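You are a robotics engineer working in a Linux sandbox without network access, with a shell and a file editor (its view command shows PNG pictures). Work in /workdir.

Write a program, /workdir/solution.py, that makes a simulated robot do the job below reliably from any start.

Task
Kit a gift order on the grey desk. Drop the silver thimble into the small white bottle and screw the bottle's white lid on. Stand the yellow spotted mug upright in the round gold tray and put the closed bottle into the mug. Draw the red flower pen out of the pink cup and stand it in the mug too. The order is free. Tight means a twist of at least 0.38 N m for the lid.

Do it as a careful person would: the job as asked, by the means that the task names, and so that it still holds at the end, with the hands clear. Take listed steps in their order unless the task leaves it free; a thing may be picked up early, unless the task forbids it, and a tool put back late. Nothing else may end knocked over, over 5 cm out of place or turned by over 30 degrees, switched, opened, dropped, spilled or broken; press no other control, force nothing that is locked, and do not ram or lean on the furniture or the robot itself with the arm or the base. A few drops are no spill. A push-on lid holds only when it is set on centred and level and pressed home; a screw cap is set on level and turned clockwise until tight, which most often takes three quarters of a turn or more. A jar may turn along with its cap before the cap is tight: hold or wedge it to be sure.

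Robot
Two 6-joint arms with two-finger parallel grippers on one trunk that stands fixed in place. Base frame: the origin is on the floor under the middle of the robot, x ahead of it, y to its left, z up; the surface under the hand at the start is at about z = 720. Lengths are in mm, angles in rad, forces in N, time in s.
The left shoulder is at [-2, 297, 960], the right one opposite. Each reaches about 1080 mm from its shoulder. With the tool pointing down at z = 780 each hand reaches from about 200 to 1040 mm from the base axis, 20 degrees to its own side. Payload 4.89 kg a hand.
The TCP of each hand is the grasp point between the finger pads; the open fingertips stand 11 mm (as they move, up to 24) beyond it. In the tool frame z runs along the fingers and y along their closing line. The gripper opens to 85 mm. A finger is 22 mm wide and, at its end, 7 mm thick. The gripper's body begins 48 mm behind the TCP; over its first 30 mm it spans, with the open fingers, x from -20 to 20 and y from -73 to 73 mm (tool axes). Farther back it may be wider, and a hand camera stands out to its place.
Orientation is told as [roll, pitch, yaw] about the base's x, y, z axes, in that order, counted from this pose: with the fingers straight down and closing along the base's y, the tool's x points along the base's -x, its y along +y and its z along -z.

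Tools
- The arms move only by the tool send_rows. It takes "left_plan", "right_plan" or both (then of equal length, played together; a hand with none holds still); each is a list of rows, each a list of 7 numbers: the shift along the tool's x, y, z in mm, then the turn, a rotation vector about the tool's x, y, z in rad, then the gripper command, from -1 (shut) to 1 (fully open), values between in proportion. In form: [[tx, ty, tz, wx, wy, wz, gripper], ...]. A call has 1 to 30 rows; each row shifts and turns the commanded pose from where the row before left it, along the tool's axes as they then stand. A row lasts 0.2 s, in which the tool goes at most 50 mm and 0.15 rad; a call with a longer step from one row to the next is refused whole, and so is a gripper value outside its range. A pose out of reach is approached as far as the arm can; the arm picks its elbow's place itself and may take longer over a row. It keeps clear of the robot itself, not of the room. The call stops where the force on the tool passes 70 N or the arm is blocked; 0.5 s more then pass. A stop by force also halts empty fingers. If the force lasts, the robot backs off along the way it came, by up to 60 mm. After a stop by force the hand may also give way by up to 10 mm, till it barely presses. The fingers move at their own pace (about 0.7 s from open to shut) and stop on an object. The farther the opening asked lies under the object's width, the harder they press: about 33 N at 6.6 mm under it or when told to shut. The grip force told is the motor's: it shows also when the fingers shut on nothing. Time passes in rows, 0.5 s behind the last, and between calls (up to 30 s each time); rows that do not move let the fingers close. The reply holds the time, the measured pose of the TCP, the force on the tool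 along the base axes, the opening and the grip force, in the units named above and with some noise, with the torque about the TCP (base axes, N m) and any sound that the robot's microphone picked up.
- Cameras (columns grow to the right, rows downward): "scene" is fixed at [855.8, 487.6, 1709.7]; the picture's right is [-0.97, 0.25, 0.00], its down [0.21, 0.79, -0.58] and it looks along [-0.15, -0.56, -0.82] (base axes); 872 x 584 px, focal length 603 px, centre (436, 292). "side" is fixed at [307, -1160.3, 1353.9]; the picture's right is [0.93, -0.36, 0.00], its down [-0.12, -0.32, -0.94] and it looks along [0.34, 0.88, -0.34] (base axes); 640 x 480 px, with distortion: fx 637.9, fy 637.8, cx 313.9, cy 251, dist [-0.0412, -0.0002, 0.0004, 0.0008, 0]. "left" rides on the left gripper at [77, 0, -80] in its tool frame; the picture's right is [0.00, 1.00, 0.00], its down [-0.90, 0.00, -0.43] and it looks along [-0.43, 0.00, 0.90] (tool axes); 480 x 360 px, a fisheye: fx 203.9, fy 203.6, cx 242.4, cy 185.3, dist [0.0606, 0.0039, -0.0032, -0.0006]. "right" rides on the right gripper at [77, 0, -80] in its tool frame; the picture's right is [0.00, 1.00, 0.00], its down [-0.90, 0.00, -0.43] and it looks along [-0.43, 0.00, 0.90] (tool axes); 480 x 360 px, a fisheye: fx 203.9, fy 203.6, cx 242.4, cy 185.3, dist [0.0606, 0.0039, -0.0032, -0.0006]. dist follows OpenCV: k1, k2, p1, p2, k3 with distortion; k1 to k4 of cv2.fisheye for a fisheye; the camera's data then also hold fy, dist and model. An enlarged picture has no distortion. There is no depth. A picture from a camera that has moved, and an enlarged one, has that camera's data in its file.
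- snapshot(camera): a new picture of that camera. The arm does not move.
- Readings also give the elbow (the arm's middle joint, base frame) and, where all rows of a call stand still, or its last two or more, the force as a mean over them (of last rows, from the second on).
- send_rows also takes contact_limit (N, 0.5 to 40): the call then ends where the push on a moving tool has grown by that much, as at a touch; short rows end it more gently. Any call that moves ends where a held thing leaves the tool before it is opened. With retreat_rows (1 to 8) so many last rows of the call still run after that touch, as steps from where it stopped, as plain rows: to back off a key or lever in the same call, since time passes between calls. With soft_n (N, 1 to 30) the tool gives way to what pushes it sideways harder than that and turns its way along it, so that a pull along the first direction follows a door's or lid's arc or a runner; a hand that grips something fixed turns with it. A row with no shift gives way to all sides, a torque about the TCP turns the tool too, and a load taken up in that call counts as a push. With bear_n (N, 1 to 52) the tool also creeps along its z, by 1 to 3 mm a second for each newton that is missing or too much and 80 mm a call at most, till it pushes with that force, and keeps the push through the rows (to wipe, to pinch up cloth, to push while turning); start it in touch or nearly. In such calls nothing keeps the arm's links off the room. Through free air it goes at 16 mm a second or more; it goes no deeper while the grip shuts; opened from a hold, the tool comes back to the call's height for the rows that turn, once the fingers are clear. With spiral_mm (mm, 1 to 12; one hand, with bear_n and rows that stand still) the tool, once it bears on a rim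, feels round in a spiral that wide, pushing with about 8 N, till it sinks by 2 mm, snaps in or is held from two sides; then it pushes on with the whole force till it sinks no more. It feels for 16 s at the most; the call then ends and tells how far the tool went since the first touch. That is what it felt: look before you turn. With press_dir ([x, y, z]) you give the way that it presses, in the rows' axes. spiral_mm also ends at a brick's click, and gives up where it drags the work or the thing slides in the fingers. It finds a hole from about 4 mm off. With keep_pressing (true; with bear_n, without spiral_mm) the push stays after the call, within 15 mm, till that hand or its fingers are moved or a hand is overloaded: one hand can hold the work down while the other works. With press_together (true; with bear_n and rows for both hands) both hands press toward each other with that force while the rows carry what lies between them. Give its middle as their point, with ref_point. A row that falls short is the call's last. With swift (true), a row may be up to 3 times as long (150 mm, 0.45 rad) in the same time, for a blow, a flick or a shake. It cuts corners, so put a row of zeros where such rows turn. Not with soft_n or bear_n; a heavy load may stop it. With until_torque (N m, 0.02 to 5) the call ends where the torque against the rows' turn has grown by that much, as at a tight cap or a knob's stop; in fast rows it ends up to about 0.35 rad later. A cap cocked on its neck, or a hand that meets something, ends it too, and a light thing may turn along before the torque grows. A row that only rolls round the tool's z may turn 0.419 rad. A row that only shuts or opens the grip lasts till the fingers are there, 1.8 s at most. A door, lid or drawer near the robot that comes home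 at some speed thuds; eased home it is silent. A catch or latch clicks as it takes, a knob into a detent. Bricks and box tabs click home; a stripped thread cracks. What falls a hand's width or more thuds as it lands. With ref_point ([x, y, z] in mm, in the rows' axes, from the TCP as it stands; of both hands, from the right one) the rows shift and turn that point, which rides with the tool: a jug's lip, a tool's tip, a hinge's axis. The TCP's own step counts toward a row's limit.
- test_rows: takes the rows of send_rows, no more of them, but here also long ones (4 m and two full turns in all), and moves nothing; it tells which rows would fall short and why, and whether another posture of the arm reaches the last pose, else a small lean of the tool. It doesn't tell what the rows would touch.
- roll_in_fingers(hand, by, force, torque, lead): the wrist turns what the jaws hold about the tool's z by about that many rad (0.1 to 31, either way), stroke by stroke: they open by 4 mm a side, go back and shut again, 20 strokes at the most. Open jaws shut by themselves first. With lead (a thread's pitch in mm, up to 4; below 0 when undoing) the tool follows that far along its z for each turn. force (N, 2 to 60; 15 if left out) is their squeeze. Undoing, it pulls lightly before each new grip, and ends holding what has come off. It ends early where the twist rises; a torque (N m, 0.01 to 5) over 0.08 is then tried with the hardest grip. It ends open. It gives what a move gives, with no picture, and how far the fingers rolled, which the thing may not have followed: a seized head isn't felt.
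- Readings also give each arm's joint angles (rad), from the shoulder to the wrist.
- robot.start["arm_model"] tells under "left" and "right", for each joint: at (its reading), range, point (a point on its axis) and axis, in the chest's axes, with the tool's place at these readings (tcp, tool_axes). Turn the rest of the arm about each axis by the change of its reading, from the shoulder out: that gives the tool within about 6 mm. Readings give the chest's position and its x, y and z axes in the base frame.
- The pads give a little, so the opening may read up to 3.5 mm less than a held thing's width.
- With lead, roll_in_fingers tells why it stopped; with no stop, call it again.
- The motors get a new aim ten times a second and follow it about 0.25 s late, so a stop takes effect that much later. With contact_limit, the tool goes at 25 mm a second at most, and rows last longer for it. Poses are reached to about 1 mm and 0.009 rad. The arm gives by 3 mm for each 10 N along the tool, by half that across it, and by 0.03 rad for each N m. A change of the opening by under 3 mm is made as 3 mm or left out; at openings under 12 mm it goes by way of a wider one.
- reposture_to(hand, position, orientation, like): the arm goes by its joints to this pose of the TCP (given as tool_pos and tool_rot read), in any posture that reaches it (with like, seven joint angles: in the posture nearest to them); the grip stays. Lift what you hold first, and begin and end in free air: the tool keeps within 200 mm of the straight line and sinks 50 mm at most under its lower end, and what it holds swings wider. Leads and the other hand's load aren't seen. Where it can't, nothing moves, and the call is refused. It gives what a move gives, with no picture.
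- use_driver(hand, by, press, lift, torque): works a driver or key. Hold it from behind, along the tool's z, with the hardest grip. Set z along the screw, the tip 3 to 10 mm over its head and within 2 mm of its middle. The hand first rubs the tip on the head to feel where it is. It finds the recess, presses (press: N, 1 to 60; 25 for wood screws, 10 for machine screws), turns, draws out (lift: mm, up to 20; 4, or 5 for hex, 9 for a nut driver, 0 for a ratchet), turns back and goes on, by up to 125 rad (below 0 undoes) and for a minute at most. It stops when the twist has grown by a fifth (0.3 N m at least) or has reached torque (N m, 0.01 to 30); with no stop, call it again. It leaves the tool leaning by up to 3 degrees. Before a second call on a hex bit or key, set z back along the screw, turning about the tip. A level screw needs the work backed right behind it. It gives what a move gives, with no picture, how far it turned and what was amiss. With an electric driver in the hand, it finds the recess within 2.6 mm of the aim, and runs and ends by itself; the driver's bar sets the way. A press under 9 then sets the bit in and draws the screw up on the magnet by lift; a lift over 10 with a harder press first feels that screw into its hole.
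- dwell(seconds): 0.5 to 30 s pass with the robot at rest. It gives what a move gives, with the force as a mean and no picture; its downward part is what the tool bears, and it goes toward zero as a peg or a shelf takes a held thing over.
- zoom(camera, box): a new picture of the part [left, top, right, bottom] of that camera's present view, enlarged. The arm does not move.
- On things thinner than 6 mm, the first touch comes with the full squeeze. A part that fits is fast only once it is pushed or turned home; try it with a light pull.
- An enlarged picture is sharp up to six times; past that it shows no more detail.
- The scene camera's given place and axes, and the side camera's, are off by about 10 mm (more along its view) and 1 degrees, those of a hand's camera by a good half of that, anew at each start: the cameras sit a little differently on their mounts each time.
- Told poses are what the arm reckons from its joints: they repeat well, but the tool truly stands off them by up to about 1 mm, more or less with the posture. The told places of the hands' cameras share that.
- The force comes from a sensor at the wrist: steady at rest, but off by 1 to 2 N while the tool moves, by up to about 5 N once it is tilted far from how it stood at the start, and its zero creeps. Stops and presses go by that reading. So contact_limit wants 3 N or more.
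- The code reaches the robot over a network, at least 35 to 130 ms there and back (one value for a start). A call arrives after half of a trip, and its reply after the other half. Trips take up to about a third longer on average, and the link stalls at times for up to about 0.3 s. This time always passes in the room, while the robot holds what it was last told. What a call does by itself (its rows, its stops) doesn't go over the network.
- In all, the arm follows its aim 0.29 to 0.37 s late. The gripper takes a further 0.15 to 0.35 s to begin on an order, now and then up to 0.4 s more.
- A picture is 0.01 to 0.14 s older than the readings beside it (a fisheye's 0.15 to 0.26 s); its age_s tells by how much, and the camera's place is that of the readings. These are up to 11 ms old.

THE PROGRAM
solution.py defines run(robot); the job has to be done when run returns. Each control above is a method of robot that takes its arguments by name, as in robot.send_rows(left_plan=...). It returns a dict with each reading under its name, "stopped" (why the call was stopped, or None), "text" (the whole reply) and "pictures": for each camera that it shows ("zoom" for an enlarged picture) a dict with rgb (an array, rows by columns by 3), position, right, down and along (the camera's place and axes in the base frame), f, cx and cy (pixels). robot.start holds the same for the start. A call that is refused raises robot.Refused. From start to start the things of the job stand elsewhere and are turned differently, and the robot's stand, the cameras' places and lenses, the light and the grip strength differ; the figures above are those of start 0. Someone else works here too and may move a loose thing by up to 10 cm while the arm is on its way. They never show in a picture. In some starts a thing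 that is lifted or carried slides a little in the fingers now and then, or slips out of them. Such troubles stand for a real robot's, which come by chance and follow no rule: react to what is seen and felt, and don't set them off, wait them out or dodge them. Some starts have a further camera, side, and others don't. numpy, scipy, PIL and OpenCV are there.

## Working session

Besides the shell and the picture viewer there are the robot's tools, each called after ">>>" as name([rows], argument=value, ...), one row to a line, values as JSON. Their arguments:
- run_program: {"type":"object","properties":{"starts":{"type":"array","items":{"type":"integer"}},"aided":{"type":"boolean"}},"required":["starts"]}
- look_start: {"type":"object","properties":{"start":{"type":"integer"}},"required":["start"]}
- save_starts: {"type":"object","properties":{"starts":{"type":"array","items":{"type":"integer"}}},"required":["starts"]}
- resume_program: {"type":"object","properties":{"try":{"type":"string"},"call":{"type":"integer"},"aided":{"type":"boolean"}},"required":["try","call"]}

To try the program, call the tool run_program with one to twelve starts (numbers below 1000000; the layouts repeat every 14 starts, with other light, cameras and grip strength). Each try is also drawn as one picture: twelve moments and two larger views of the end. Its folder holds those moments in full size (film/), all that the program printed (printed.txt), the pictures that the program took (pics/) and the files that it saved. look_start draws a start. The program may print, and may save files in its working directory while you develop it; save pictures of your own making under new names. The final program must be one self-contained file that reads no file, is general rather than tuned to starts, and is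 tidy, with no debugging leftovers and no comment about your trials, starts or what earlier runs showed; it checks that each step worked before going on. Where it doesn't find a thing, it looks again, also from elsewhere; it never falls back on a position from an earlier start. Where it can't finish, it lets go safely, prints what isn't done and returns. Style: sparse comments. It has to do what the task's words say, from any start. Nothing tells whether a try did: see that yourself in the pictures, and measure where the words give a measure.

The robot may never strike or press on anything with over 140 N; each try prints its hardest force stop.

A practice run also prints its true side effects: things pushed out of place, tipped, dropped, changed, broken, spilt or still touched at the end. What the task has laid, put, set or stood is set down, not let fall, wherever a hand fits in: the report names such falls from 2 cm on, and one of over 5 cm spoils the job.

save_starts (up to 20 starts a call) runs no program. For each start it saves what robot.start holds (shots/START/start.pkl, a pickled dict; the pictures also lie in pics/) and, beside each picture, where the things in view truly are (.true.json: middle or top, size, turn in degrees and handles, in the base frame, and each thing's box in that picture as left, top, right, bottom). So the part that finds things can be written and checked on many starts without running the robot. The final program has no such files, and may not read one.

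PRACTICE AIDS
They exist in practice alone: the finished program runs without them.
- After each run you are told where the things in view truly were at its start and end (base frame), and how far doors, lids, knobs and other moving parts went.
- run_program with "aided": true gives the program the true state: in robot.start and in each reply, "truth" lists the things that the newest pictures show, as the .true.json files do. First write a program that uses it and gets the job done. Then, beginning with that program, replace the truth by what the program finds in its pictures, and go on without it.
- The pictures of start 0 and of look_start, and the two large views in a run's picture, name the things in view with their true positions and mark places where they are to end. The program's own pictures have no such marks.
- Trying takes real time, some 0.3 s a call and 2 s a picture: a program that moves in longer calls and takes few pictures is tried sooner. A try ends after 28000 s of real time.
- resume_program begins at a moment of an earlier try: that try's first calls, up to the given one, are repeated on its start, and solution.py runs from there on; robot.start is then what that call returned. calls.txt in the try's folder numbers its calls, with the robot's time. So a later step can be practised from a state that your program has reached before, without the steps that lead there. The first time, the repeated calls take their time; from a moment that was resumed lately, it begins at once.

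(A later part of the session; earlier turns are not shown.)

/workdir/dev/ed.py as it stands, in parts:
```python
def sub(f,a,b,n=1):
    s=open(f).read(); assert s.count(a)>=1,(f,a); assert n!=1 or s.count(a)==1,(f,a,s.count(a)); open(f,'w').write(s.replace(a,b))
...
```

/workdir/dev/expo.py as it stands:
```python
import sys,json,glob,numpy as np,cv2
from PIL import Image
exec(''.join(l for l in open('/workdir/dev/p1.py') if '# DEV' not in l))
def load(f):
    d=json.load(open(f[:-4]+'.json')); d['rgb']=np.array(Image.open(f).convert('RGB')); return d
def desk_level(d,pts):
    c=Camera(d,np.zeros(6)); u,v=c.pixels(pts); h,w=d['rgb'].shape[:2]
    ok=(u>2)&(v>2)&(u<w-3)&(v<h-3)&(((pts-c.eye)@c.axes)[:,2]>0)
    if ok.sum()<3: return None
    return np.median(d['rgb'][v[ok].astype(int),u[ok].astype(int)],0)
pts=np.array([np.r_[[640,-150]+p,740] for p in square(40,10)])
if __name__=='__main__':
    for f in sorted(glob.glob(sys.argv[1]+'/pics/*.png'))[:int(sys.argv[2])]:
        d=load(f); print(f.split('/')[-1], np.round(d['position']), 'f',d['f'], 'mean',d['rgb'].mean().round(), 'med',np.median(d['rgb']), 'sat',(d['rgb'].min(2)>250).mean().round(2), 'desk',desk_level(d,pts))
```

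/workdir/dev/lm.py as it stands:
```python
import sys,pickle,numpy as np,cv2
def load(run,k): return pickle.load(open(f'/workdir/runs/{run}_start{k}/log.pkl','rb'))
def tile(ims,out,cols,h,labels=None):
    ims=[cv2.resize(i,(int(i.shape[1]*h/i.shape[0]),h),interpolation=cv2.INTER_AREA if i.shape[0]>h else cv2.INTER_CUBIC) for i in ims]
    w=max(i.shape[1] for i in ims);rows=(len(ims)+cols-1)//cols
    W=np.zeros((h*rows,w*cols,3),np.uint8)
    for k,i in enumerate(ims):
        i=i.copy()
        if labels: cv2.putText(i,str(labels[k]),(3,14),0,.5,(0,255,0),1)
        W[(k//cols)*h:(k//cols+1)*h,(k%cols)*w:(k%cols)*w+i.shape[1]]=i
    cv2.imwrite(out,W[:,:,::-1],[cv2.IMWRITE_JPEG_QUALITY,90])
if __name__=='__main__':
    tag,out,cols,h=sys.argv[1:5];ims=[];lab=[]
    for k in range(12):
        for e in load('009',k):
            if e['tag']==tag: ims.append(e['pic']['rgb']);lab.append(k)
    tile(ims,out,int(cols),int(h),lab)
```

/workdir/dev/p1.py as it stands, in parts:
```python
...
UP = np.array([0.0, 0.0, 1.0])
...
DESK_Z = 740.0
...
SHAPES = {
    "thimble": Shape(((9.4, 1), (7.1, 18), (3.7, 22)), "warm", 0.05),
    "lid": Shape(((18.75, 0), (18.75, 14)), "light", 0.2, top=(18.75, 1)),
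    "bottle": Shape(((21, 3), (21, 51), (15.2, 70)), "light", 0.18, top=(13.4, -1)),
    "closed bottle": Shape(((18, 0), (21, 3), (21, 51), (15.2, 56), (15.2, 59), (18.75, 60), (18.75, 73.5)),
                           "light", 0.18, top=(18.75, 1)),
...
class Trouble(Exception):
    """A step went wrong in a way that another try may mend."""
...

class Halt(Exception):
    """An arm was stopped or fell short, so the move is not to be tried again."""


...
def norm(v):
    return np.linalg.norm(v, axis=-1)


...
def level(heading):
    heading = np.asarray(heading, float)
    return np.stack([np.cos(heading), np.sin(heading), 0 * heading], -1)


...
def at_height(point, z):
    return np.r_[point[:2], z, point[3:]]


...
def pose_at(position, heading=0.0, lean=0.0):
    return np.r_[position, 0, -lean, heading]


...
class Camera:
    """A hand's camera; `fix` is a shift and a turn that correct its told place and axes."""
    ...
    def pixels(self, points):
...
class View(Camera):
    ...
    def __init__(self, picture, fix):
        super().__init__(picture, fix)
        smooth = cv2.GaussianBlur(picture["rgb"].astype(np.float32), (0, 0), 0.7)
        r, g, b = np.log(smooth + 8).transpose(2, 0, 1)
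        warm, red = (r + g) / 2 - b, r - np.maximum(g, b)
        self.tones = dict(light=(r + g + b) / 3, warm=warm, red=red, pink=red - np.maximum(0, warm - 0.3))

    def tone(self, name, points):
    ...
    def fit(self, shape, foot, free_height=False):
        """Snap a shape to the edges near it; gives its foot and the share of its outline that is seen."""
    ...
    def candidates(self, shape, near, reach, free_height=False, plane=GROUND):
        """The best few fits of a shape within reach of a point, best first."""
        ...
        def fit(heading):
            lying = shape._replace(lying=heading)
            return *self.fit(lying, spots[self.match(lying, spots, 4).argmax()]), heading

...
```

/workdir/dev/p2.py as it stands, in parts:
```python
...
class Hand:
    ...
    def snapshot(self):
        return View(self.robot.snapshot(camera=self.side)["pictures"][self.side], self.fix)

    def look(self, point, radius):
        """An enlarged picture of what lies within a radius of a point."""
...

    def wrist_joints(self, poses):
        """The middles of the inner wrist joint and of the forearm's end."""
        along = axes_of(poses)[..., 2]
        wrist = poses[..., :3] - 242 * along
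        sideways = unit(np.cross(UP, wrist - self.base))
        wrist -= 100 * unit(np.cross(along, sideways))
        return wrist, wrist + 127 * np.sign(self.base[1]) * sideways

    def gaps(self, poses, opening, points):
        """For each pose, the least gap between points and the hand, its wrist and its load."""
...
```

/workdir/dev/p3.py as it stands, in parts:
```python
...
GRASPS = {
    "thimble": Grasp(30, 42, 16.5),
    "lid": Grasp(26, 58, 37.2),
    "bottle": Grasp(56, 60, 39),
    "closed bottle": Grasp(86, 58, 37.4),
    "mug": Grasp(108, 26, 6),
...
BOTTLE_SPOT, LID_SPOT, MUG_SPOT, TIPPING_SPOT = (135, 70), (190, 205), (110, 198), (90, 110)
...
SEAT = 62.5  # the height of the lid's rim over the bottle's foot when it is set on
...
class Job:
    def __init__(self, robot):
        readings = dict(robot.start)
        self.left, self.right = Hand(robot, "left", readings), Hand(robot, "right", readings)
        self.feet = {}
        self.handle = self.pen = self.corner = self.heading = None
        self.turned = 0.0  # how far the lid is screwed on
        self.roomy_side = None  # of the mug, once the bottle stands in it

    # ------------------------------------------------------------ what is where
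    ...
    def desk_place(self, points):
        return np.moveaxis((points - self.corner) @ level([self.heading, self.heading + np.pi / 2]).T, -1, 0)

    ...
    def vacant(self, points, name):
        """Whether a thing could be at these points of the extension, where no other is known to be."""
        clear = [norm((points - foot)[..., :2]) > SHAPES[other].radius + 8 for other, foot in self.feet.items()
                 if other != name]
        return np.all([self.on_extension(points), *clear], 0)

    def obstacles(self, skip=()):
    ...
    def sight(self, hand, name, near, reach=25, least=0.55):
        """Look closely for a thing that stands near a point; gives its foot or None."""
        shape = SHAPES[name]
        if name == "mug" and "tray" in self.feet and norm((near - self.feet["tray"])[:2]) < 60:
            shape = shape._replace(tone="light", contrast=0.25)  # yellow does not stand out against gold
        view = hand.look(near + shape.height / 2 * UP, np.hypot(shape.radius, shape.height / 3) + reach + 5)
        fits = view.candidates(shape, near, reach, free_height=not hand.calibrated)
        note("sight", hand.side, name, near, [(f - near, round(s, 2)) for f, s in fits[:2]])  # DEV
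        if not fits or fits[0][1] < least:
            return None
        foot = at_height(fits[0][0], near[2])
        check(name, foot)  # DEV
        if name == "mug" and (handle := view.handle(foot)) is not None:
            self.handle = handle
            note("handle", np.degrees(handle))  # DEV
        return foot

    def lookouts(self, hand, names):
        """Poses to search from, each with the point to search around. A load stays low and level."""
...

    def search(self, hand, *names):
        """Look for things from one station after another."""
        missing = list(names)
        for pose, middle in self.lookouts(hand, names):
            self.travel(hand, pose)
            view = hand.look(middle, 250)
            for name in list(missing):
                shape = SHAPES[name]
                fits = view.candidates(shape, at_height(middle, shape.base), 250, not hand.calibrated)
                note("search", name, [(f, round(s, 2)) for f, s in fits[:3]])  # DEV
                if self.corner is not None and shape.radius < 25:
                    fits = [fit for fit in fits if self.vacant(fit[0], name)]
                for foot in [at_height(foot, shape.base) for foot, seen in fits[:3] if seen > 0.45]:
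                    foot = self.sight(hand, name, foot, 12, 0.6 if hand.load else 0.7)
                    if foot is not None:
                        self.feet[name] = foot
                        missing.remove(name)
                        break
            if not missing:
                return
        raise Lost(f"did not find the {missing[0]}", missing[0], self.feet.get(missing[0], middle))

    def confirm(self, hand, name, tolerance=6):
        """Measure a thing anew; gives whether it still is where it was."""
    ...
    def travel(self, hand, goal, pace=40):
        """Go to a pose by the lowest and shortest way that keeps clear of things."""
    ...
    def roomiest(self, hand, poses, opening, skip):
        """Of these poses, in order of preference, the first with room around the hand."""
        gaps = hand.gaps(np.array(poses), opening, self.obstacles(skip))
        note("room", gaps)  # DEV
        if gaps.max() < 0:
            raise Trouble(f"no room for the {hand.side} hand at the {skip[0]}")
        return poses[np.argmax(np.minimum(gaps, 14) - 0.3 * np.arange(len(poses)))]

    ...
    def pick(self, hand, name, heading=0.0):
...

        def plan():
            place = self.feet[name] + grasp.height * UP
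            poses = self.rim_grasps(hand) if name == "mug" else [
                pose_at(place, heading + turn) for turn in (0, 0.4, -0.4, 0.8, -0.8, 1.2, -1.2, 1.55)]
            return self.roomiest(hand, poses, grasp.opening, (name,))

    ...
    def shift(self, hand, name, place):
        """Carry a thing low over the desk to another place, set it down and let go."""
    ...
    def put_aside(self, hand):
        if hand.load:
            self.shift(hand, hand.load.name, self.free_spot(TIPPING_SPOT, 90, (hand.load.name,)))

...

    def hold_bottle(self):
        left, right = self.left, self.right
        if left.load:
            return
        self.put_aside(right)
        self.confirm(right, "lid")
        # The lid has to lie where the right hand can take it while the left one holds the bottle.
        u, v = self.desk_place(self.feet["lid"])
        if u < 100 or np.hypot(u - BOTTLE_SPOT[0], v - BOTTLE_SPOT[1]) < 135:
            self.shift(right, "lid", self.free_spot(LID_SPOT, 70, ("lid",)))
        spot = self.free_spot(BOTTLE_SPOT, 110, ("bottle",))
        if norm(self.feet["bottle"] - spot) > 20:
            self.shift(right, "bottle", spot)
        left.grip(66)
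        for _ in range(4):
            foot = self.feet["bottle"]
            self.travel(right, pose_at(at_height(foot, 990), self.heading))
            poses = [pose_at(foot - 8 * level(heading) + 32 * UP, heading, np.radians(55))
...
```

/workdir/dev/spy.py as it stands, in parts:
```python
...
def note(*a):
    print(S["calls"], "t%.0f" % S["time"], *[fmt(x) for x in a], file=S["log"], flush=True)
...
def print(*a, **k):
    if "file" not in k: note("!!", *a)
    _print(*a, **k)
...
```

>>> save_starts(starts=[1020,1021,1022,1023,1024,1025,1026,1027,1028,1029,1030,1031,1032,1033,1034,1035,1036,1037,1038,1039])

```text
shots/1020: start.pkl, pics/000_scene.true.json, pics/000_right.true.json, pics/000_left.true.json, pics/000_side.true.json
shots/1021: start.pkl, pics/000_scene.true.json, pics/000_right.true.json, pics/000_left.true.json, pics/000_side.true.json
shots/1022: start.pkl, pics/000_scene.true.json, pics/000_right.true.json, pics/000_left.true.json, pics/000_side.true.json
shots/1023: start.pkl, pics/000_scene.true.json, pics/000_right.true.json, pics/000_left.true.json, pics/000_side.true.json
shots/1024: start.pkl, pics/000_scene.true.json, pics/000_right.true.json, pics/000_left.true.json, pics/000_side.true.json
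shots/1025: start.pkl, pics/000_scene.true.json, pics/000_right.true.json, pics/000_left.true.json, pics/000_side.true.json
shots/1026: start.pkl, pics/000_scene.true.json, pics/000_right.true.json, pics/000_left.true.json, pics/000_side.true.json
shots/1027: start.pkl, pics/000_scene.true.json, pics/000_right.true.json, pics/000_left.true.json, pics/000_side.true.json
shots/1028: start.pkl, pics/000_scene.true.json, pics/000_right.true.json, pics/000_left.true.json, pics/000_side.true.json
shots/1029: start.pkl, pics/000_scene.true.json, pics/000_right.true.json, pics/000_left.true.json, pics/000_side.true.json
shots/1030: start.pkl, pics/000_scene.true.json, pics/000_right.true.json, pics/000_left.true.json, pics/000_side.true.json
shots/1031: start.pkl, pics/000_scene.true.json, pics/000_right.true.json, pics/000_left.true.json, pics/000_side.true.json
shots/1032: start.pkl, pics/000_scene.true.json, pics/000_right.true.json, pics/000_left.true.json, pics/000_side.true.json
shots/1033: start.pkl, pics/000_scene.true.json, pics/000_right.true.json, pics/000_left.true.json, pics/000_side.true.json
shots/1034: start.pkl, pics/000_scene.true.json, pics/000_right.true.json, pics/000_left.true.json, pics/000_side.true.json
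shots/1035: start.pkl, pics/000_scene.true.json, pics/000_right.true.json, pics/000_left.true.json, pics/000_side.true.json
shots/1036: start.pkl, pics/000_scene.true.json, pics/000_right.true.json, pics/000_left.true.json, pics/000_side.true.json
shots/1037: start.pkl, pics/000_scene.true.json, pics/000_right.true.json, pics/000_left.true.json, pics/000_side.true.json
shots/1038: start.pkl, pics/000_scene.true.json, pics/000_right.true.json, pics/000_left.true.json, pics/000_side.true.json
shots/1039: start.pkl, pics/000_scene.true.json, pics/000_right.true.json, pics/000_left.true.json, pics/000_side.true.json
```

>>> save_starts(starts=[1040,1041,1042,1043,1044,1045,1046,1047,1048,1049,1050,1051,1052,1053,1054,1055,1056,1057,1058,1059])

```text
shots/1040: start.pkl, pics/000_scene.true.json, pics/000_right.true.json, pics/000_left.true.json, pics/000_side.true.json
shots/1041: start.pkl, pics/000_scene.true.json, pics/000_right.true.json, pics/000_left.true.json, pics/000_side.true.json
shots/1042: start.pkl, pics/000_scene.true.json, pics/000_right.true.json, pics/000_left.true.json, pics/000_side.true.json
shots/1043: start.pkl, pics/000_scene.true.json, pics/000_right.true.json, pics/000_left.true.json, pics/000_side.true.json
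shots/1044: start.pkl, pics/000_scene.true.json, pics/000_right.true.json, pics/000_left.true.json, pics/000_side.true.json
shots/1045: start.pkl, pics/000_scene.true.json, pics/000_right.true.json, pics/000_left.true.json, pics/000_side.true.json
shots/1046: start.pkl, pics/000_scene.true.json, pics/000_right.true.json, pics/000_left.true.json, pics/000_side.true.json
shots/1047: start.pkl, pics/000_scene.true.json, pics/000_right.true.json, pics/000_left.true.json, pics/000_side.true.json
shots/1048: start.pkl, pics/000_scene.true.json, pics/000_right.true.json, pics/000_left.true.json, pics/000_side.true.json
shots/1049: start.pkl, pics/000_scene.true.json, pics/000_right.true.json, pics/000_left.true.json, pics/000_side.true.json
shots/1050: start.pkl, pics/000_scene.true.json, pics/000_right.true.json, pics/000_left.true.json, pics/000_side.true.json
shots/1051: start.pkl, pics/000_scene.true.json, pics/000_right.true.json, pics/000_left.true.json, pics/000_side.true.json
shots/1052: start.pkl, pics/000_scene.true.json, pics/000_right.true.json, pics/000_left.true.json, pics/000_side.true.json
shots/1053: start.pkl, pics/000_scene.true.json, pics/000_right.true.json, pics/000_left.true.json, pics/000_side.true.json
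shots/1054: start.pkl, pics/000_scene.true.json, pics/000_right.true.json, pics/000_left.true.json, pics/000_side.true.json
shots/1055: start.pkl, pics/000_scene.true.json, pics/000_right.true.json, pics/000_left.true.json, pics/000_side.true.json
shots/1056: start.pkl, pics/000_scene.true.json, pics/000_right.true.json, pics/000_left.true.json, pics/000_side.true.json
shots/1057: start.pkl, pics/000_scene.true.json, pics/000_right.true.json, pics/000_left.true.json, pics/000_side.true.json
shots/1058: start.pkl, pics/000_scene.true.json, pics/000_right.true.json, pics/000_left.true.json, pics/000_side.true.json
shots/1059: start.pkl, pics/000_scene.true.json, pics/000_right.true.json, pics/000_left.true.json, pics/000_side.true.json
```

>>> save_starts(starts=[1060,1061,1062,1063,1064,1065,1066,1067,1068,1069,1070,1071,1072,1073,1074,1075,1076,1077,1078,1079])

```text
shots/1060: start.pkl, pics/000_scene.true.json, pics/000_right.true.json, pics/000_left.true.json, pics/000_side.true.json
shots/1061: start.pkl, pics/000_scene.true.json, pics/000_right.true.json, pics/000_left.true.json, pics/000_side.true.json
shots/1062: start.pkl, pics/000_scene.true.json, pics/000_right.true.json, pics/000_left.true.json, pics/000_side.true.json
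shots/1063: start.pkl, pics/000_scene.true.json, pics/000_right.true.json, pics/000_left.true.json, pics/000_side.true.json
shots/1064: start.pkl, pics/000_scene.true.json, pics/000_right.true.json, pics/000_left.true.json, pics/000_side.true.json
shots/1065: start.pkl, pics/000_scene.true.json, pics/000_right.true.json, pics/000_left.true.json, pics/000_side.true.json
shots/1066: start.pkl, pics/000_scene.true.json, pics/000_right.true.json, pics/000_left.true.json, pics/000_side.true.json
shots/1067: start.pkl, pics/000_scene.true.json, pics/000_right.true.json, pics/000_left.true.json, pics/000_side.true.json
shots/1068: start.pkl, pics/000_scene.true.json, pics/000_right.true.json, pics/000_left.true.json, pics/000_side.true.json
shots/1069: start.pkl, pics/000_scene.true.json, pics/000_right.true.json, pics/000_left.true.json, pics/000_side.true.json
shots/1070: start.pkl, pics/000_scene.true.json, pics/000_right.true.json, pics/000_left.true.json, pics/000_side.true.json
shots/1071: start.pkl, pics/000_scene.true.json, pics/000_right.true.json, pics/000_left.true.json, pics/000_side.true.json
shots/1072: start.pkl, pics/000_scene.true.json, pics/000_right.true.json, pics/000_left.true.json, pics/000_side.true.json
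shots/1073: start.pkl, pics/000_scene.true.json, pics/000_right.true.json, pics/000_left.true.json, pics/000_side.true.json
shots/1074: start.pkl, pics/000_scene.true.json, pics/000_right.true.json, pics/000_left.true.json, pics/000_side.true.json
shots/1075: start.pkl, pics/000_scene.true.json, pics/000_right.true.json, pics/000_left.true.json, pics/000_side.true.json
shots/1076: start.pkl, pics/000_scene.true.json, pics/000_right.true.json, pics/000_left.true.json, pics/000_side.true.json
shots/1077: start.pkl, pics/000_scene.true.json, pics/000_right.true.json, pics/000_left.true.json, pics/000_side.true.json
shots/1078: start.pkl, pics/000_scene.true.json, pics/000_right.true.json, pics/000_left.true.json, pics/000_side.true.json
shots/1079: start.pkl, pics/000_scene.true.json, pics/000_right.true.json, pics/000_left.true.json, pics/000_side.true.json
```

>>> save_starts(starts=[1080,1081,1082,1083,1084,1085,1086,1087,1088,1089,1090,1091,1092,1093,1094,1095,1096,1097,1098,1099])

```text
shots/1080: start.pkl, pics/000_scene.true.json, pics/000_right.true.json, pics/000_left.true.json, pics/000_side.true.json
shots/1081: start.pkl, pics/000_scene.true.json, pics/000_right.true.json, pics/000_left.true.json, pics/000_side.true.json
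shots/1082: start.pkl, pics/000_scene.true.json, pics/000_right.true.json, pics/000_left.true.json, pics/000_side.true.json
shots/1083: start.pkl, pics/000_scene.true.json, pics/000_right.true.json, pics/000_left.true.json, pics/000_side.true.json
shots/1084: start.pkl, pics/000_scene.true.json, pics/000_right.true.json, pics/000_left.true.json, pics/000_side.true.json
shots/1085: start.pkl, pics/000_scene.true.json, pics/000_right.true.json, pics/000_left.true.json, pics/000_side.true.json
shots/1086: start.pkl, pics/000_scene.true.json, pics/000_right.true.json, pics/000_left.true.json, pics/000_side.true.json
shots/1087: start.pkl, pics/000_scene.true.json, pics/000_right.true.json, pics/000_left.true.json, pics/000_side.true.json
shots/1088: start.pkl, pics/000_scene.true.json, pics/000_right.true.json, pics/000_left.true.json, pics/000_side.true.json
shots/1089: start.pkl, pics/000_scene.true.json, pics/000_right.true.json, pics/000_left.true.json, pics/000_side.true.json
shots/1090: start.pkl, pics/000_scene.true.json, pics/000_right.true.json, pics/000_left.true.json, pics/000_side.true.json
shots/1091: start.pkl, pics/000_scene.true.json, pics/000_right.true.json, pics/000_left.true.json, pics/000_side.true.json
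shots/1092: start.pkl, pics/000_scene.true.json, pics/000_right.true.json, pics/000_left.true.json, pics/000_side.true.json
shots/1093: start.pkl, pics/000_scene.true.json, pics/000_right.true.json, pics/000_left.true.json, pics/000_side.true.json
shots/1094: start.pkl, pics/000_scene.true.json, pics/000_right.true.json, pics/000_left.true.json, pics/000_side.true.json
shots/1095: start.pkl, pics/000_scene.true.json, pics/000_right.true.json, pics/000_left.true.json, pics/000_side.true.json
shots/1096: start.pkl, pics/000_scene.true.json, pics/000_right.true.json, pics/000_left.true.json, pics/000_side.true.json
shots/1097: start.pkl, pics/000_scene.true.json, pics/000_right.true.json, pics/000_left.true.json, pics/000_side.true.json
shots/1098: start.pkl, pics/000_scene.true.json, pics/000_right.true.json, pics/000_left.true.json, pics/000_side.true.json
shots/1099: start.pkl, pics/000_scene.true.json, pics/000_right.true.json, pics/000_left.true.json, pics/000_side.true.json
```

>>> save_starts(starts=[1100,1101,1102,1103,1104,1105,1106,1107,1108,1109,1110,1111,1112,1113,1114,1115,1116,1117,1118,1119])

```text
shots/1100: start.pkl, pics/000_scene.true.json, pics/000_right.true.json, pics/000_left.true.json, pics/000_side.true.json
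shots/1101: start.pkl, pics/000_scene.true.json, pics/000_right.true.json, pics/000_left.true.json, pics/000_side.true.json
shots/1102: start.pkl, pics/000_scene.true.json, pics/000_right.true.json, pics/000_left.true.json, pics/000_side.true.json
shots/1103: start.pkl, pics/000_scene.true.json, pics/000_right.true.json, pics/000_left.true.json, pics/000_side.true.json
shots/1104: start.pkl, pics/000_scene.true.json, pics/000_right.true.json, pics/000_left.true.json, pics/000_side.true.json
shots/1105: start.pkl, pics/000_scene.true.json, pics/000_right.true.json, pics/000_left.true.json, pics/000_side.true.json
shots/1106: start.pkl, pics/000_scene.true.json, pics/000_right.true.json, pics/000_left.true.json, pics/000_side.true.json
shots/1107: start.pkl, pics/000_scene.true.json, pics/000_right.true.json, pics/000_left.true.json, pics/000_side.true.json
shots/1108: start.pkl, pics/000_scene.true.json, pics/000_right.true.json, pics/000_left.true.json, pics/000_side.true.json
shots/1109: start.pkl, pics/000_scene.true.json, pics/000_right.true.json, pics/000_left.true.json, pics/000_side.true.json
shots/1110: start.pkl, pics/000_scene.true.json, pics/000_right.true.json, pics/000_left.true.json, pics/000_side.true.json
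shots/1111: start.pkl, pics/000_scene.true.json, pics/000_right.true.json, pics/000_left.true.json, pics/000_side.true.json
shots/1112: start.pkl, pics/000_scene.true.json, pics/000_right.true.json, pics/000_left.true.json, pics/000_side.true.json
shots/1113: start.pkl, pics/000_scene.true.json, pics/000_right.true.json, pics/000_left.true.json, pics/000_side.true.json
shots/1114: start.pkl, pics/000_scene.true.json, pics/000_right.true.json, pics/000_left.true.json, pics/000_side.true.json
shots/1115: start.pkl, pics/000_scene.true.json, pics/000_right.true.json, pics/000_left.true.json, pics/000_side.true.json
shots/1116: start.pkl, pics/000_scene.true.json, pics/000_right.true.json, pics/000_left.true.json, pics/000_side.true.json
shots/1117: start.pkl, pics/000_scene.true.json, pics/000_right.true.json, pics/000_left.true.json, pics/000_side.true.json
shots/1118: start.pkl, pics/000_scene.true.json, pics/000_right.true.json, pics/000_left.true.json, pics/000_side.true.json
shots/1119: start.pkl, pics/000_scene.true.json, pics/000_right.true.json, pics/000_left.true.json, pics/000_side.true.json
```

```bash
cd /workdir/dev && cat > expo3.py <<'EOF'
from expo import *
import os
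rows=[]
srcs=[(int(r.split('/')[-1]),r) for r in glob.glob('../shots/*')]+[(int(r.split('start')[-1]),r) for r in glob.glob('../runs/03[56]_start*')]
for k,r in sorted(srcs):
    for side in('left','right'):
        f=r+f'/pics/000_{side}.png'
        if not os.path.exists(f): continue
        d=load(f); h,w=d['rgb'].shape[:2]; yy,xx=np.mgrid[:h,:w]; m=np.hypot(xx-w/2,yy-h/2)<230
        dl=desk_level(d,pts); g=d['rgb'].astype(np.float32)
        c=Camera(d,np.zeros(6)); u,v=c.pixels(pts); hp=g-cv2.GaussianBlur(g,(0,0),1.5)
        noise=np.median(abs(hp[v.astype(int),u.astype(int)]))
        rows.append((k,side,d['rgb'][m].mean(),(d['rgb'].max(2)>252)[m].mean(),dl.mean(),np.log(dl[0]/dl[2]),np.log(dl[1]/np.sqrt(dl[0]*dl[2])),noise,np.percentile(abs(hp[m]),99)))
for side in('left','right'):
    R=[r for r in rows if r[1]==side]; print(side,len(R))
    for name,i in(('mean',2),('sat',3),('desk',4),('r/b',5),('g',6),('noise',7),('sharp',8)):
        S=sorted(R,key=lambda r:r[i]); print(' ',name,'low',[(r[0],round(float(r[i]),2)) for r in S[:4]],'med',round(float(S[len(S)//2][i]),2),'high',[(r[0],round(float(r[i]),2)) for r in S[-6:]])
EOF
python3 expo3.py
```

```text
left 164
  mean low [(1015, 67.59), (1072, 68.47), (1000, 70.29), (3, 70.61)] med 88.52 high [(1110, 110.11), (1039, 115.57), (6, 118.38), (9, 118.59), (1054, 131.55), (1063, 132.75)]
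  sat low [(0, 0.0), (3, 0.0), (4, 0.0), (17, 0.0)] med 0.0 high [(1110, 0.04), (1039, 0.04), (6, 0.07), (9, 0.07), (1063, 0.14), (1054, 0.14)]
  desk low [(1000, 120.0), (1072, 120.67), (1015, 123.33), (1116, 127.33)] med 159.0 high [(1039, 193.67), (1110, 200.67), (6, 206.0), (9, 209.0), (1063, 228.33), (1054, 242.67)]
  r/b low [(1042, -0.19), (1013, -0.12), (1014, -0.12), (1037, -0.11)] med -0.01 high [(1027, 0.08), (39, 0.08), (1090, 0.1), (14, 0.12), (1076, 0.12), (1044, 0.15)]
  g low [(1110, -0.03), (12, -0.03), (1007, -0.03), (1017, -0.03)] med 0.0 high [(52, 0.03), (1039, 0.03), (1012, 0.03), (1042, 0.03), (38, 0.03), (3, 0.03)]
  noise low [(51, 0.36), (1101, 0.37), (6, 0.4), (1014, 0.4)] med 0.89 high [(1108, 2.06), (14, 2.08), (1018, 2.22), (1088, 2.25), (44, 2.48), (1010, 2.48)]
  sharp low [(1107, 14.9), (1106, 15.1), (1102, 15.24), (1035, 15.66)] med 25.26 high [(1033, 40.35), (1076, 41.37), (1073, 42.57), (1060, 43.05), (1027, 43.19), (9, 48.06)]
right 164
  mean low [(1012, 89.1), (1067, 90.96), (1116, 92.22), (1050, 94.03)] med 115.66 high [(41, 144.58), (1021, 145.77), (1073, 146.36), (1060, 146.58), (1058, 149.07), (45, 165.36)]
  sat low [(9, 0.0), (13, 0.0), (32, 0.0), (35, 0.0)] med 0.0 high [(1023, 0.15), (2, 0.18), (1021, 0.18), (1058, 0.2), (41, 0.22), (45, 0.29)]
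  desk low [(1050, 109.33), (1012, 114.67), (1116, 119.67), (1092, 120.67)] med 154.33 high [(1023, 195.0), (47, 197.67), (41, 202.67), (1021, 203.67), (1058, 204.33), (45, 238.67)]
  r/b low [(48, -0.24), (2, -0.18), (1053, -0.16), (36, -0.16)] med -0.01 high [(1068, 0.08), (1012, 0.09), (1090, 0.09), (1094, 0.1), (19, 0.11), (9, 0.14)]
  g low [(1040, -0.03), (1084, -0.03), (1118, -0.03), (1082, -0.03)] med 0.0 high [(1, 0.03), (1076, 0.03), (52, 0.03), (2, 0.03), (48, 0.04), (1053, 0.04)]
  noise low [(1098, 0.39), (1118, 0.39), (1041, 0.4), (1020, 0.41)] med 0.94 high [(1094, 2.9), (1010, 3.02), (16, 3.04), (1024, 3.09), (1052, 3.17), (30, 4.22)]
  sharp low [(1050, 13.93), (1012, 14.2), (46, 15.64), (1035, 16.06)] med 27.1 high [(18, 40.99), (1022, 41.33), (1052, 41.82), (1016, 43.05), (1071, 45.68), (1058, 50.85)]
```

```bash
cd /workdir/dev && cat > glare1.py <<'EOF'
from expo import *
import lm
class V2(View):
    def __init__(self, picture, fix, boost=60):
        super().__init__(picture, fix)
        smooth = cv2.GaussianBlur(picture["rgb"].astype(np.float32), (0, 0), 0.7)
        r, g, b = np.log(smooth + 8 + boost*np.clip((smooth-235)/20,0,1)**2).transpose(2, 0, 1)
        warm, red = (r + g) / 2 - b, r - np.maximum(g, b)
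        self.tones.update(light=(r+g+b)/3, red=red, pink=red-np.maximum(0,self.tones['warm']-0.3))
D='../runs/036_start45/pics/'
T={'lid':np.array([707,-70,740.]),'cup':np.array([902,-463,740.])}
for n in ['008_zoom','020_zoom','041_zoom','074_zoom','027_right','062_right','135_right','152_right','229_right','275_right','014_zoom','241_zoom','260_zoom','305_zoom','317_zoom','242_zoom','243_zoom','244_zoom','292_zoom','296_zoom','169_zoom','174_zoom']:
    d=load(D+n+'.png'); out=[]
    for name in T:
        for cls in (View,V2):
            v=cls(d,np.zeros(6)); f=v.candidates(SHAPES[name],T[name],30,True)
            out.append(f"{name} {cls.__name__} "+(f"{f[0][1]:.2f} {np.round(f[0][0]-T[name])}" if f else '-'))
    print(n,' | '.join(out))
ids=['235_zoom','236_zoom','237_zoom','238_zoom','241_zoom','242_zoom','243_zoom','244_zoom','260_zoom','284_zoom','292_zoom','296_zoom']
lm.tile([load(D+i+'.png')['rgb'] for i in ids],'/tmp/t.png',4,280,ids)
EOF
python3 glare1.py
```

```text
008_zoom lid View 0.64 [-4.  0. 17.] | lid V2 1.00 [-3.  2. 12.] | cup View 0.46 [-14.  16.   4.] | cup V2 0.46 [-14.  16.   4.]
020_zoom lid View 0.62 [-0.  4. 16.] | lid V2 1.00 [-0.  5. 12.] | cup View 0.32 [-11.  10.  -3.] | cup V2 0.32 [-10.  10.  -3.]
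041_zoom lid View 0.24 [27.  5. 21.] | lid V2 0.00 [-11.  -5.  45.] | cup View 0.46 [-17.  19.   8.] | cup V2 0.46 [-15.  17.   6.]
074_zoom lid View 0.49 [-4.  1. 15.] | lid V2 0.81 [-3.  2. 13.] | cup View 0.46 [-15.  16.   5.] | cup V2 0.46 [-13.  14.   2.]
027_right lid View 0.00 [-19. -16.  42.] | lid V2 0.00 [-14. -10.  30.] | cup View 0.72 [-18.  15.   4.] | cup V2 0.93 [-16.  12.   1.]
062_right lid View 0.00 [-16. -12.  34.] | lid V2 1.00 [-10.  -5.  19.] | cup View 0.78 [-20.  16.   6.] | cup V2 0.85 [-18.  13.   3.]
135_right lid View 0.00 [-18. -15.  40.] | lid V2 0.00 [-16. -12.  34.] | cup View 0.72 [-22.  17.   8.] | cup V2 0.92 [-16.  13.   2.]
152_right lid View 1.00 [-7. -3. 24.] | lid V2 1.00 [-4.  1. 12.] | cup View 0.83 [-17.  18.   7.] | cup V2 0.86 [-20.  21.  12.]
229_right lid View 1.00 [-8. -4. 28.] | lid V2 1.00 [-5. -1. 18.] | cup View 0.83 [-14.  18.   5.] | cup V2 0.85 [-20.  22.  11.]
275_right lid View 1.00 [-7. -3. 27.] | lid V2 1.00 [-4.  1. 13.] | cup View 0.79 [-16.  17.   5.] | cup V2 0.83 [-19.  20.   9.]
014_zoom lid View - | lid V2 - | cup View 0.72 [-10.  11.  -9.] | cup V2 0.94 [-10.  14.  -7.]
241_zoom lid View - | lid V2 - | cup View 0.86 [-10.  12.  -8.] | cup V2 0.96 [-13.  14.  -1.]
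260_zoom lid View - | lid V2 - | cup View 0.68 [-6. 14. -9.] | cup V2 0.93 [-6. 13. -8.]
305_zoom lid View - | lid V2 - | cup View 0.61 [-10.  11. -10.] | cup V2 0.90 [ -2.   6. -16.]
317_zoom lid View - | lid V2 - | cup View 0.71 [-6. 14. -9.] | cup V2 0.89 [-8. 14. -5.]
242_zoom lid View - | lid V2 - | cup View - | cup V2 -
243_zoom lid View - | lid V2 - | cup View - | cup V2 -
244_zoom lid View - | lid V2 - | cup View 0.50 [ -6.  10. -15.] | cup V2 0.76 [ -7.  10. -10.]
292_zoom lid View - | lid V2 - | cup View - | cup V2 -
296_zoom lid View - | lid V2 - | cup View 0.60 [-9. 12. -7.] | cup V2 0.74 [ -6.   5. -12.]
169_zoom lid View 1.00 [-4.  4.  4.] | lid V2 1.00 [-4.  3.  4.] | cup View - | cup V2 -
174_zoom lid View 1.00 [-5.  2.  6.] | lid V2 1.00 [-4.  3.  4.] | cup View - | cup V2 -
```

View /tmp/t.png

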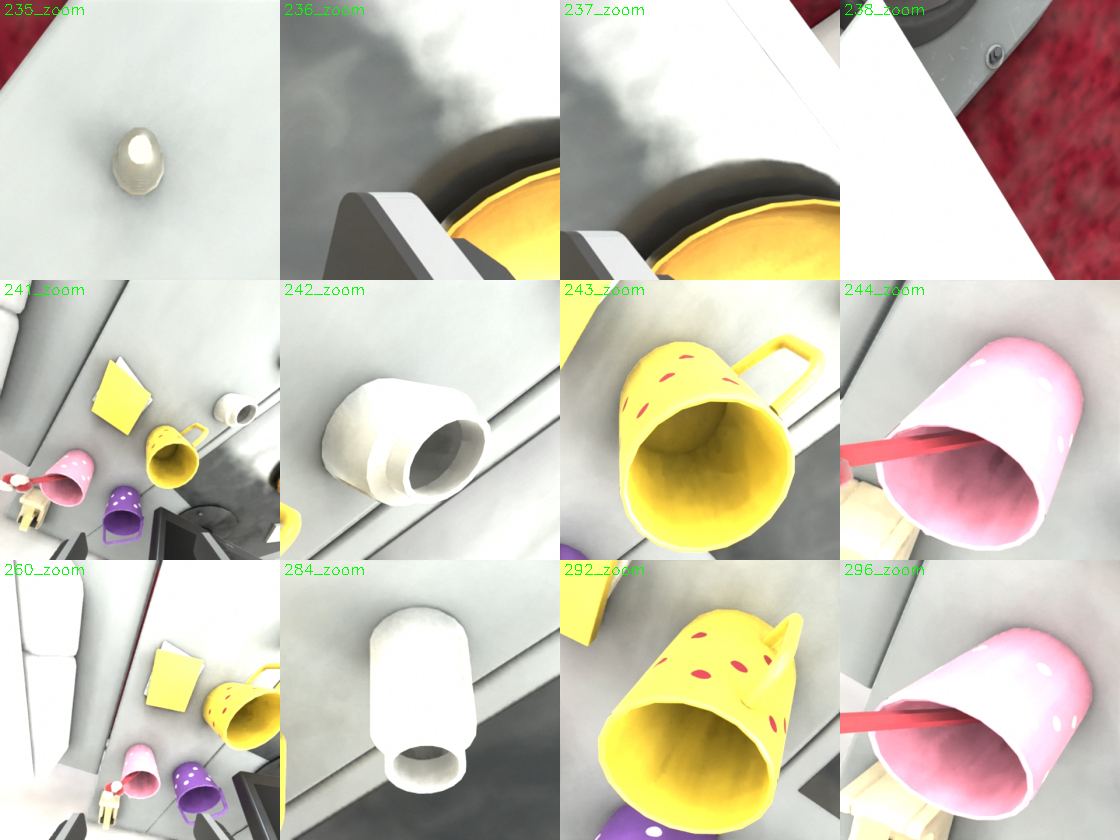

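```bash
cd /workdir/dev && cp p1.py p1.v1; cp p2.py p2.v1; cp p3.py p3.v1; cat ed.py; python3 - <<'EOF'
from ed import sub
sub('p1.py','''        r, g, b = np.log(smooth + 8).transpose(2, 0, 1)
        warm, red = (r + g) / 2 - b, r - np.maximum(g, b)
        self.tones = dict(light=(r + g + b) / 3, warm=warm, red=red, pink=red - np.maximum(0, warm - 0.3))
''','''        warm = np.log(smooth + 8) @ np.float32([0.5, 0.5, -1])
        clipped = np.clip((smooth - 235) / 20, 0, 1) ** 2  # such highlights are brighter than they read
        r, g, b = np.log(smooth + 8 + 60 * clipped).transpose(2, 0, 1)
        red = r - np.maximum(g, b)
        self.tones = dict(light=(r + g + b) / 3, warm=warm, red=red, pink=red - np.maximum(0, warm - 0.3))
        self.washed_out = clipped.min(2).mean() > 0.05
''')
sub('p1.py','''class Halt(Exception):''','''class Crowded(Trouble):
    """There is no room for a hand at a thing."""

    def __init__(self, side, name):
        super().__init__(f"no room for the {side} hand at the {name}")
        self.name = name


class Halt(Exception):''')
sub('p2.py','''    def wrist_joints(self, poses):''','''    def looks(self, point, radius):
        """An enlarged picture and, if that is washed out, wider ones, for which the camera exposes anew."""
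        view = self.look(point, radius)
        yield view
        if view.washed_out:
            yield self.look(point, 2.5 * radius)
            yield self.snapshot()

    def wrist_joints(self, poses):''')
sub('p3.py','''        view = hand.look(near + shape.height / 2 * UP, np.hypot(shape.radius, shape.height / 3) + reach + 5)
        fits = view.candidates(shape, near, reach, free_height=not hand.calibrated)
        note("sight", hand.side, name, near, [(f - near, round(s, 2)) for f, s in fits[:2]])  # DEV
        if not fits or fits[0][1] < least:
            return None
''','''        for view in hand.looks(near + shape.height / 2 * UP, np.hypot(shape.radius, shape.height / 3) + reach + 5):
            fits = view.candidates(shape, near, reach, free_height=not hand.calibrated)
            note("sight", hand.side, name, near, [(f - near, round(s, 2)) for f, s in fits[:2]], "WASHED" * int(view.washed_out))  # DEV
            if fits and fits[0][1] >= least:
                break
        else:
            return None
''')
sub('p3.py','''    def search(self, hand, *names):
        """Look for things from one station after another."""
        missing = list(names)
        for pose, middle in self.lookouts(hand, names):
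            self.travel(hand, pose)
            view = hand.look(middle, 250)
            for name in list(missing):
                shape = SHAPES[name]
                fits = view.candidates(shape, at_height(middle, shape.base), 250, not hand.calibrated)
                note("search", name, [(f, round(s, 2)) for f, s in fits[:3]])  # DEV
                if self.corner is not None and shape.radius < 25:
                    fits = [fit for fit in fits if self.vacant(fit[0], name)]
                for foot in [at_height(foot, shape.base) for foot, seen in fits[:3] if seen > 0.45]:
                    foot = self.sight(hand, name, foot, 12, 0.6 if hand.load else 0.7)
                    if foot is not None:
                        self.feet[name] = foot
                        missing.remove(name)
                        break
            if not missing:
                return
''','''    def spot(self, hand, view, name, middle):
        """Look closely at what may be a thing in a wide view; gives whether it was found."""
        shape = SHAPES[name]
        fits = view.candidates(shape, at_height(middle, shape.base), 250, not hand.calibrated)
        note("search", name, [(f, round(s, 2)) for f, s in fits[:3]], "WASHED" * int(view.washed_out))  # DEV
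        if self.corner is not None and shape.radius < 25:
            fits = [fit for fit in fits if self.vacant(fit[0], name)]
        for near in [at_height(foot, shape.base) for foot, seen in fits[:3] if seen > 0.45]:
            if (foot := self.sight(hand, name, near, 12, 0.6 if hand.load else 0.7)) is not None:
                self.feet[name] = foot
                return True
        return False

    def search(self, hand, *names):
        """Look for things from one station after another."""
        missing = names
        for pose, middle in self.lookouts(hand, names):
            self.travel(hand, pose)
            for view in hand.looks(middle, 250):
                missing = [name for name in missing if not self.spot(hand, view, name, middle)]
                if not missing:
                    return
''')
sub('p3.py','''            raise Trouble(f"no room for the {hand.side} hand at the {skip[0]}")''','''            raise Crowded(hand.side, skip[0])''')
sub('p3.py','''        def plan():
            place = self.feet[name] + grasp.height * UP
''','''        def plan():
            if name == "lid" and self.left.load and self.lid_clearance() < -10:
                raise Crowded(hand.side, name)
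            place = self.feet[name] + grasp.height * UP
''')
sub('p3.py','''    def hold_bottle(self):
        left, right = self.left, self.right
        if left.load:
            return
        self.put_aside(right)
        self.confirm(right, "lid")
        # The lid has to lie where the right hand can take it while the left one holds the bottle.
        u, v = self.desk_place(self.feet["lid"])
        if u < 100 or np.hypot(u - BOTTLE_SPOT[0], v - BOTTLE_SPOT[1]) < 135:
''','''    def lid_clearance(self):
        """How far the lid is from where the left hand, holding the bottle, would hinder the right one."""
        u, v = self.desk_place(self.feet["lid"])
        on_neck = self.feet["lid"][2] > DESK_Z + SEAT / 2
        return 0 if on_neck else min(u - 100, np.hypot(u - BOTTLE_SPOT[0], v - BOTTLE_SPOT[1]) - 135)

    def hold_bottle(self):
        left, right = self.left, self.right
        if left.load:
            return
        self.put_aside(right)
        if self.mug_home is not None:
            self.shift(right, "mug", self.mug_home)
            self.mug_home = None
        self.confirm(right, "lid")
        if self.lid_clearance() < 0:
''')
sub('p3.py','''        self.roomy_side = None  # of the mug, once the bottle stands in it
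''','''        self.mug_home = None  # where the mug stood before it was moved out of the way
        self.roomy_side = None  # of the mug, once the bottle stands in it
''')
EOF
grep -n "make_room" -A9 p3.py | sed -n 1,12p
```

```text
def sub(f,a,b,n=1):
    s=open(f).read(); assert s.count(a)>=1,(f,a); assert n!=1 or s.count(a)==1,(f,a,s.count(a)); open(f,'w').write(s.replace(a,b))
def between(f,a,b,new):
    s=open(f).read(); i=s.index(a); j=s.index(b,i) if b else len(s); open(f,'w').write(s[:i]+new+s[j:])
710:    def make_room(self, name, room):
711-        """Move the mug or the open bottle away if it crowds a thing; gives whether one was moved."""
712-        for other in ("mug", "bottle"):
713-            if other in self.feet and 0 < norm(self.feet[other] - self.feet[name]) - SHAPES[other].radius < room:
714-                spot = self.free_spot(self.desk_place(self.feet[other]), 125, (other, "handle"))
715-                self.shift(self.right, other, spot)
716-                return True
717-        return False
718-
719-    def retrieve(self, name, place):
--
731:        if self.make_room(name, 32 if heading is None else 95):
```

```bash
cd /workdir/dev && cat > crowd.py <<'EOF'
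import json,glob,pickle,numpy as np
src=''.join(l for f in('p1.py','p2.py','p3.py') for l in open(f) if '# DEV' not in l); exec(src)
class R: pass
rng=np.random.default_rng(1)
def layout(k):
    T={}
    for f in glob.glob(f'../shots/{k}/pics/*.true.json'):
        t=json.load(open(f)); t=t['things'] if isinstance(t,dict) else t
        for x in t: T[x['name']]=x
    return T
res=[];res2=[]
for k in range(1000,1028):
    r=R(); r.start=pickle.load(open(f'../shots/{k}/start.pkl','rb')); T=layout(k); job=Job(r)
    if k==1000: print(list(T))
    for n,m in dict(thimble='thimble',bottle='calcium bottle',lid='lid',mug='mug',cup='pen cup',**{'memo pad':'memo pad'}).items():
        c=np.array(T[m]['centre'],float)
        if n in('mug','cup'): c=c-16*level(np.radians(T[m]['yaw']))
        job.feet[n]=at_height(c,740)
    job.handle=np.radians(T['mug']['yaw']); job.heading=-np.pi/4; job.corner=job.feet['lid']-148*level(job.heading)-228*level(job.heading+np.pi/2)
    if k<1014: print(k,{n:np.round(job.desk_place(f)).tolist() for n,f in job.feet.items() if n in('thimble','bottle','mug')},T['mug']['yaw'])
    for name,out in(('thimble',res),('bottle',res2)):
      home=job.feet[name].copy(); g=GRASPS[name]
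      for _ in range(150):
        p=home+rng.uniform(30,100)*level(rng.uniform(0,6.283)); u,v=job.desk_place(p)
        if not(30<u and 30<v<240): continue
        job.feet[name]=p
        o=job.obstacles((name,'memo pad'))
        if norm((o-p)[:,:2]).min()<SHAPES[name].radius+15 or norm(p-job.feet['memo pad'])<38+SHAPES[name].radius+15: continue
        def room(skip,opening=g.opening,turns=(0,0.4,-0.4,0.8,-0.8,1.2,-1.2,1.55)):
            return job.right.gaps(np.array([pose_at(p+g.height*UP,t) for t in turns]),opening,job.obstacles((name,)+skip)).max()
        fine=np.arange(-1.6,1.6,0.2); nar=g.opening-12
        out.append([room(()),room((),g.opening,fine),room((),nar,fine),room(('bottle',),g.opening),room(('bottle','memo pad')),room(('bottle','memo pad'),g.opening,fine),room(('bottle','memo pad'),nar,fine)])
      job.feet[name]=home
for r in(res,res2): r=np.array(r); print(len(r),'no room share',(r<0).mean(0).round(3),'<4',(r<4).mean(0).round(3))
EOF
python3 crowd.py
```

```text
['thimble', 'calcium bottle', 'mug', 'coin dish', 'flower pen', 'scanner lid', 'printer ink door', 'ink cartridge', 'memo pad', 'printer', 'pen cup', 'printer power key', 'printer copy key']Traceback (most recent call last):
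  File "/workdir/dev/crowd.py", line 16, in <module>
    c=np.array(T[m]['centre'],float)
               ~^^^
KeyError: 'lid'
```

```bash
cd /workdir/dev && python3 - <<'EOF'
from ed import sub
sub('crowd.py',"""    for n,m in dict(""","""    T.setdefault('lid',dict(centre=[707,-70,747]))
    if not all(m in T for m in('thimble','calcium bottle','mug','pen cup','memo pad')): continue
    for n,m in dict(""")
EOF
python3 crowd.py; cat ../shots/1000/pics/000_scene.true.json | head -c 900
```

```text
['thimble', 'calcium bottle', 'mug', 'coin dish', 'flower pen', 'scanner lid', 'printer ink door', 'ink cartridge', 'memo pad', 'printer', 'pen cup', 'printer power key', 'printer copy key']
1000 {'thimble': [253.0, 233.0], 'bottle': [53.0, 49.0], 'mug': [398.0, 228.0]} -45.0
410 no room share [0. 0. 0. 0. 0. 0. 0.] <4 [0.002 0.002 0.002 0.002 0.002 0.002 0.002]
396 no room share [0. 0. 0. 0. 0. 0. 0.] <4 [0. 0. 0. 0. 0. 0. 0.]
{"time_s": 0.0, "things": [{"name": "thimble", "centre": [785.0, -141.0, 751.0], "size": [19.0, 19.0, 22.0], "yaw": 17.0, "tilt": 0, "foot_top_z": [740.0, 762.0], "box": [425, 337, 436, 350]}, {"name": "calcium bottle", "centre": [513.0, -129.0, 775.0], "size": [42.0, 42.0, 70.0], "yaw": -93.0, "tilt": 0, "foot_top_z": [740.0, 810.0], "box": [479, 207, 503, 245]}, {"name": "mug", "centre": [895.0, -258.0, 795.0], "size": [116.0, 84.0, 110.0], "yaw": -45.0, "tilt": 0, "foot_top_z": [740.0, 850.0], "box": [302, 315, 373, 391]}, {"name": "coin dish", "centre": [928.0, 74.0, 752.0], "size": [140.0, 133.0, 19.0], "yaw": -133.0, "tilt": 0, "foot_top_z": [742.0, 761.0], "box": [478, 419, 570, 508]}, {"name": "flower pen", "centre": [874.0, -458.0, 830.0], "size": [26.0, 26.0, 191.0], "yaw": -22.0, "tilt": 29, "foot_top_z": [737.0, 922.0], "box": [212, 243, 242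, 314]}, {"name": "scanner lid", "c
```

```bash
cd /workdir/dev && python3 - <<'EOF'
from ed import sub
sub('crowd.py',"""    if not all(m in T""","""    T.setdefault('pen cup',dict(centre=[902,-463,795],yaw=0)); T.setdefault('memo pad',dict(centre=[765,-342,752]))
    if not all(m in T""")
sub('crowd.py',"range(1000,1028)","range(1000,1056)")
EOF
python3 crowd.py; grep -h -A3 '"memo pad"' ../shots/1000/pics/000_scene.true.json | grep -o '"memo pad"[^}]*'
```

```text
['thimble', 'calcium bottle', 'mug', 'coin dish', 'flower pen', 'scanner lid', 'printer ink door', 'ink cartridge', 'memo pad', 'printer', 'pen cup', 'printer power key', 'printer copy key']
1000 {'thimble': [253.0, 233.0], 'bottle': [53.0, 49.0], 'mug': [398.0, 228.0]} -45.0
1001 {'thimble': [283.0, 154.0], 'bottle': [221.0, 209.0], 'mug': [398.0, 228.0]} -45.0
1002 {'thimble': [112.0, 108.0], 'bottle': [265.0, 108.0], 'mug': [398.0, 228.0]} -45.0
1003 {'thimble': [305.0, 50.0], 'bottle': [293.0, 175.0], 'mug': [404.0, 184.0]} -40.0
1004 {'thimble': [94.0, 143.0], 'bottle': [182.0, 80.0], 'mug': [399.0, 229.0]} -45.0
1005 {'thimble': [86.0, 162.0], 'bottle': [225.0, 209.0], 'mug': [389.0, 242.0]} -41.0
1006 {'thimble': [41.0, 47.0], 'bottle': [297.0, 171.0], 'mug': [398.0, 228.0]} -45.0
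1007 {'thimble': [97.0, 50.0], 'bottle': [248.0, 31.0], 'mug': [398.0, 228.0]} -45.0
1008 {'thimble': [113.0, 85.0], 'bottle': [184.0, 142.0], 'mug': [399.0, 278.0]} -45.0
1009 {'thimble': [118.0, 179.0], 'bottle': [284.0, 110.0], 'mug': [399.0, 229.0]} -45.0
1010 {'thimble': [105.0, 137.0], 'bottle': [162.0, 105.0], 'mug': [398.0, 228.0]} -45.0
1011 {'thimble': [111.0, 54.0], 'bottle': [251.0, 222.0], 'mug': [375.0, 194.0]} 133.0
1012 {'thimble': [190.0, 167.0], 'bottle': [289.0, 86.0], 'mug': [398.0, 228.0]} -45.0
1013 {'thimble': [215.0, 145.0], 'bottle': [282.0, 297.0], 'mug': [448.0, 278.0]} -45.0
5305 no room share [0.002 0.001 0.001 0.001 0.    0.    0.   ] <4 [0.009 0.005 0.008 0.006 0.    0.    0.   ]
4610 no room share [0. 0. 0. 0. 0. 0. 0.] <4 [0. 0. 0. 0. 0. 0. 0.]
"memo pad", "centre": [767.0, -342.0, 758.0], "size": [76.0, 76.0, 12.0], "yaw": -33.0, "tilt": 0, "foot_top_z": [752.0, 764.0], "box": [304, 270, 361, 321]
"memo pad", "centre": [764.0, -339.0, 746.0], "size": [76.0, 76.0, 12.0], "yaw": -45.0, "tilt": 0, "foot_top_z": [740.0, 752.0], "box": [318, 275, 362, 322]
```

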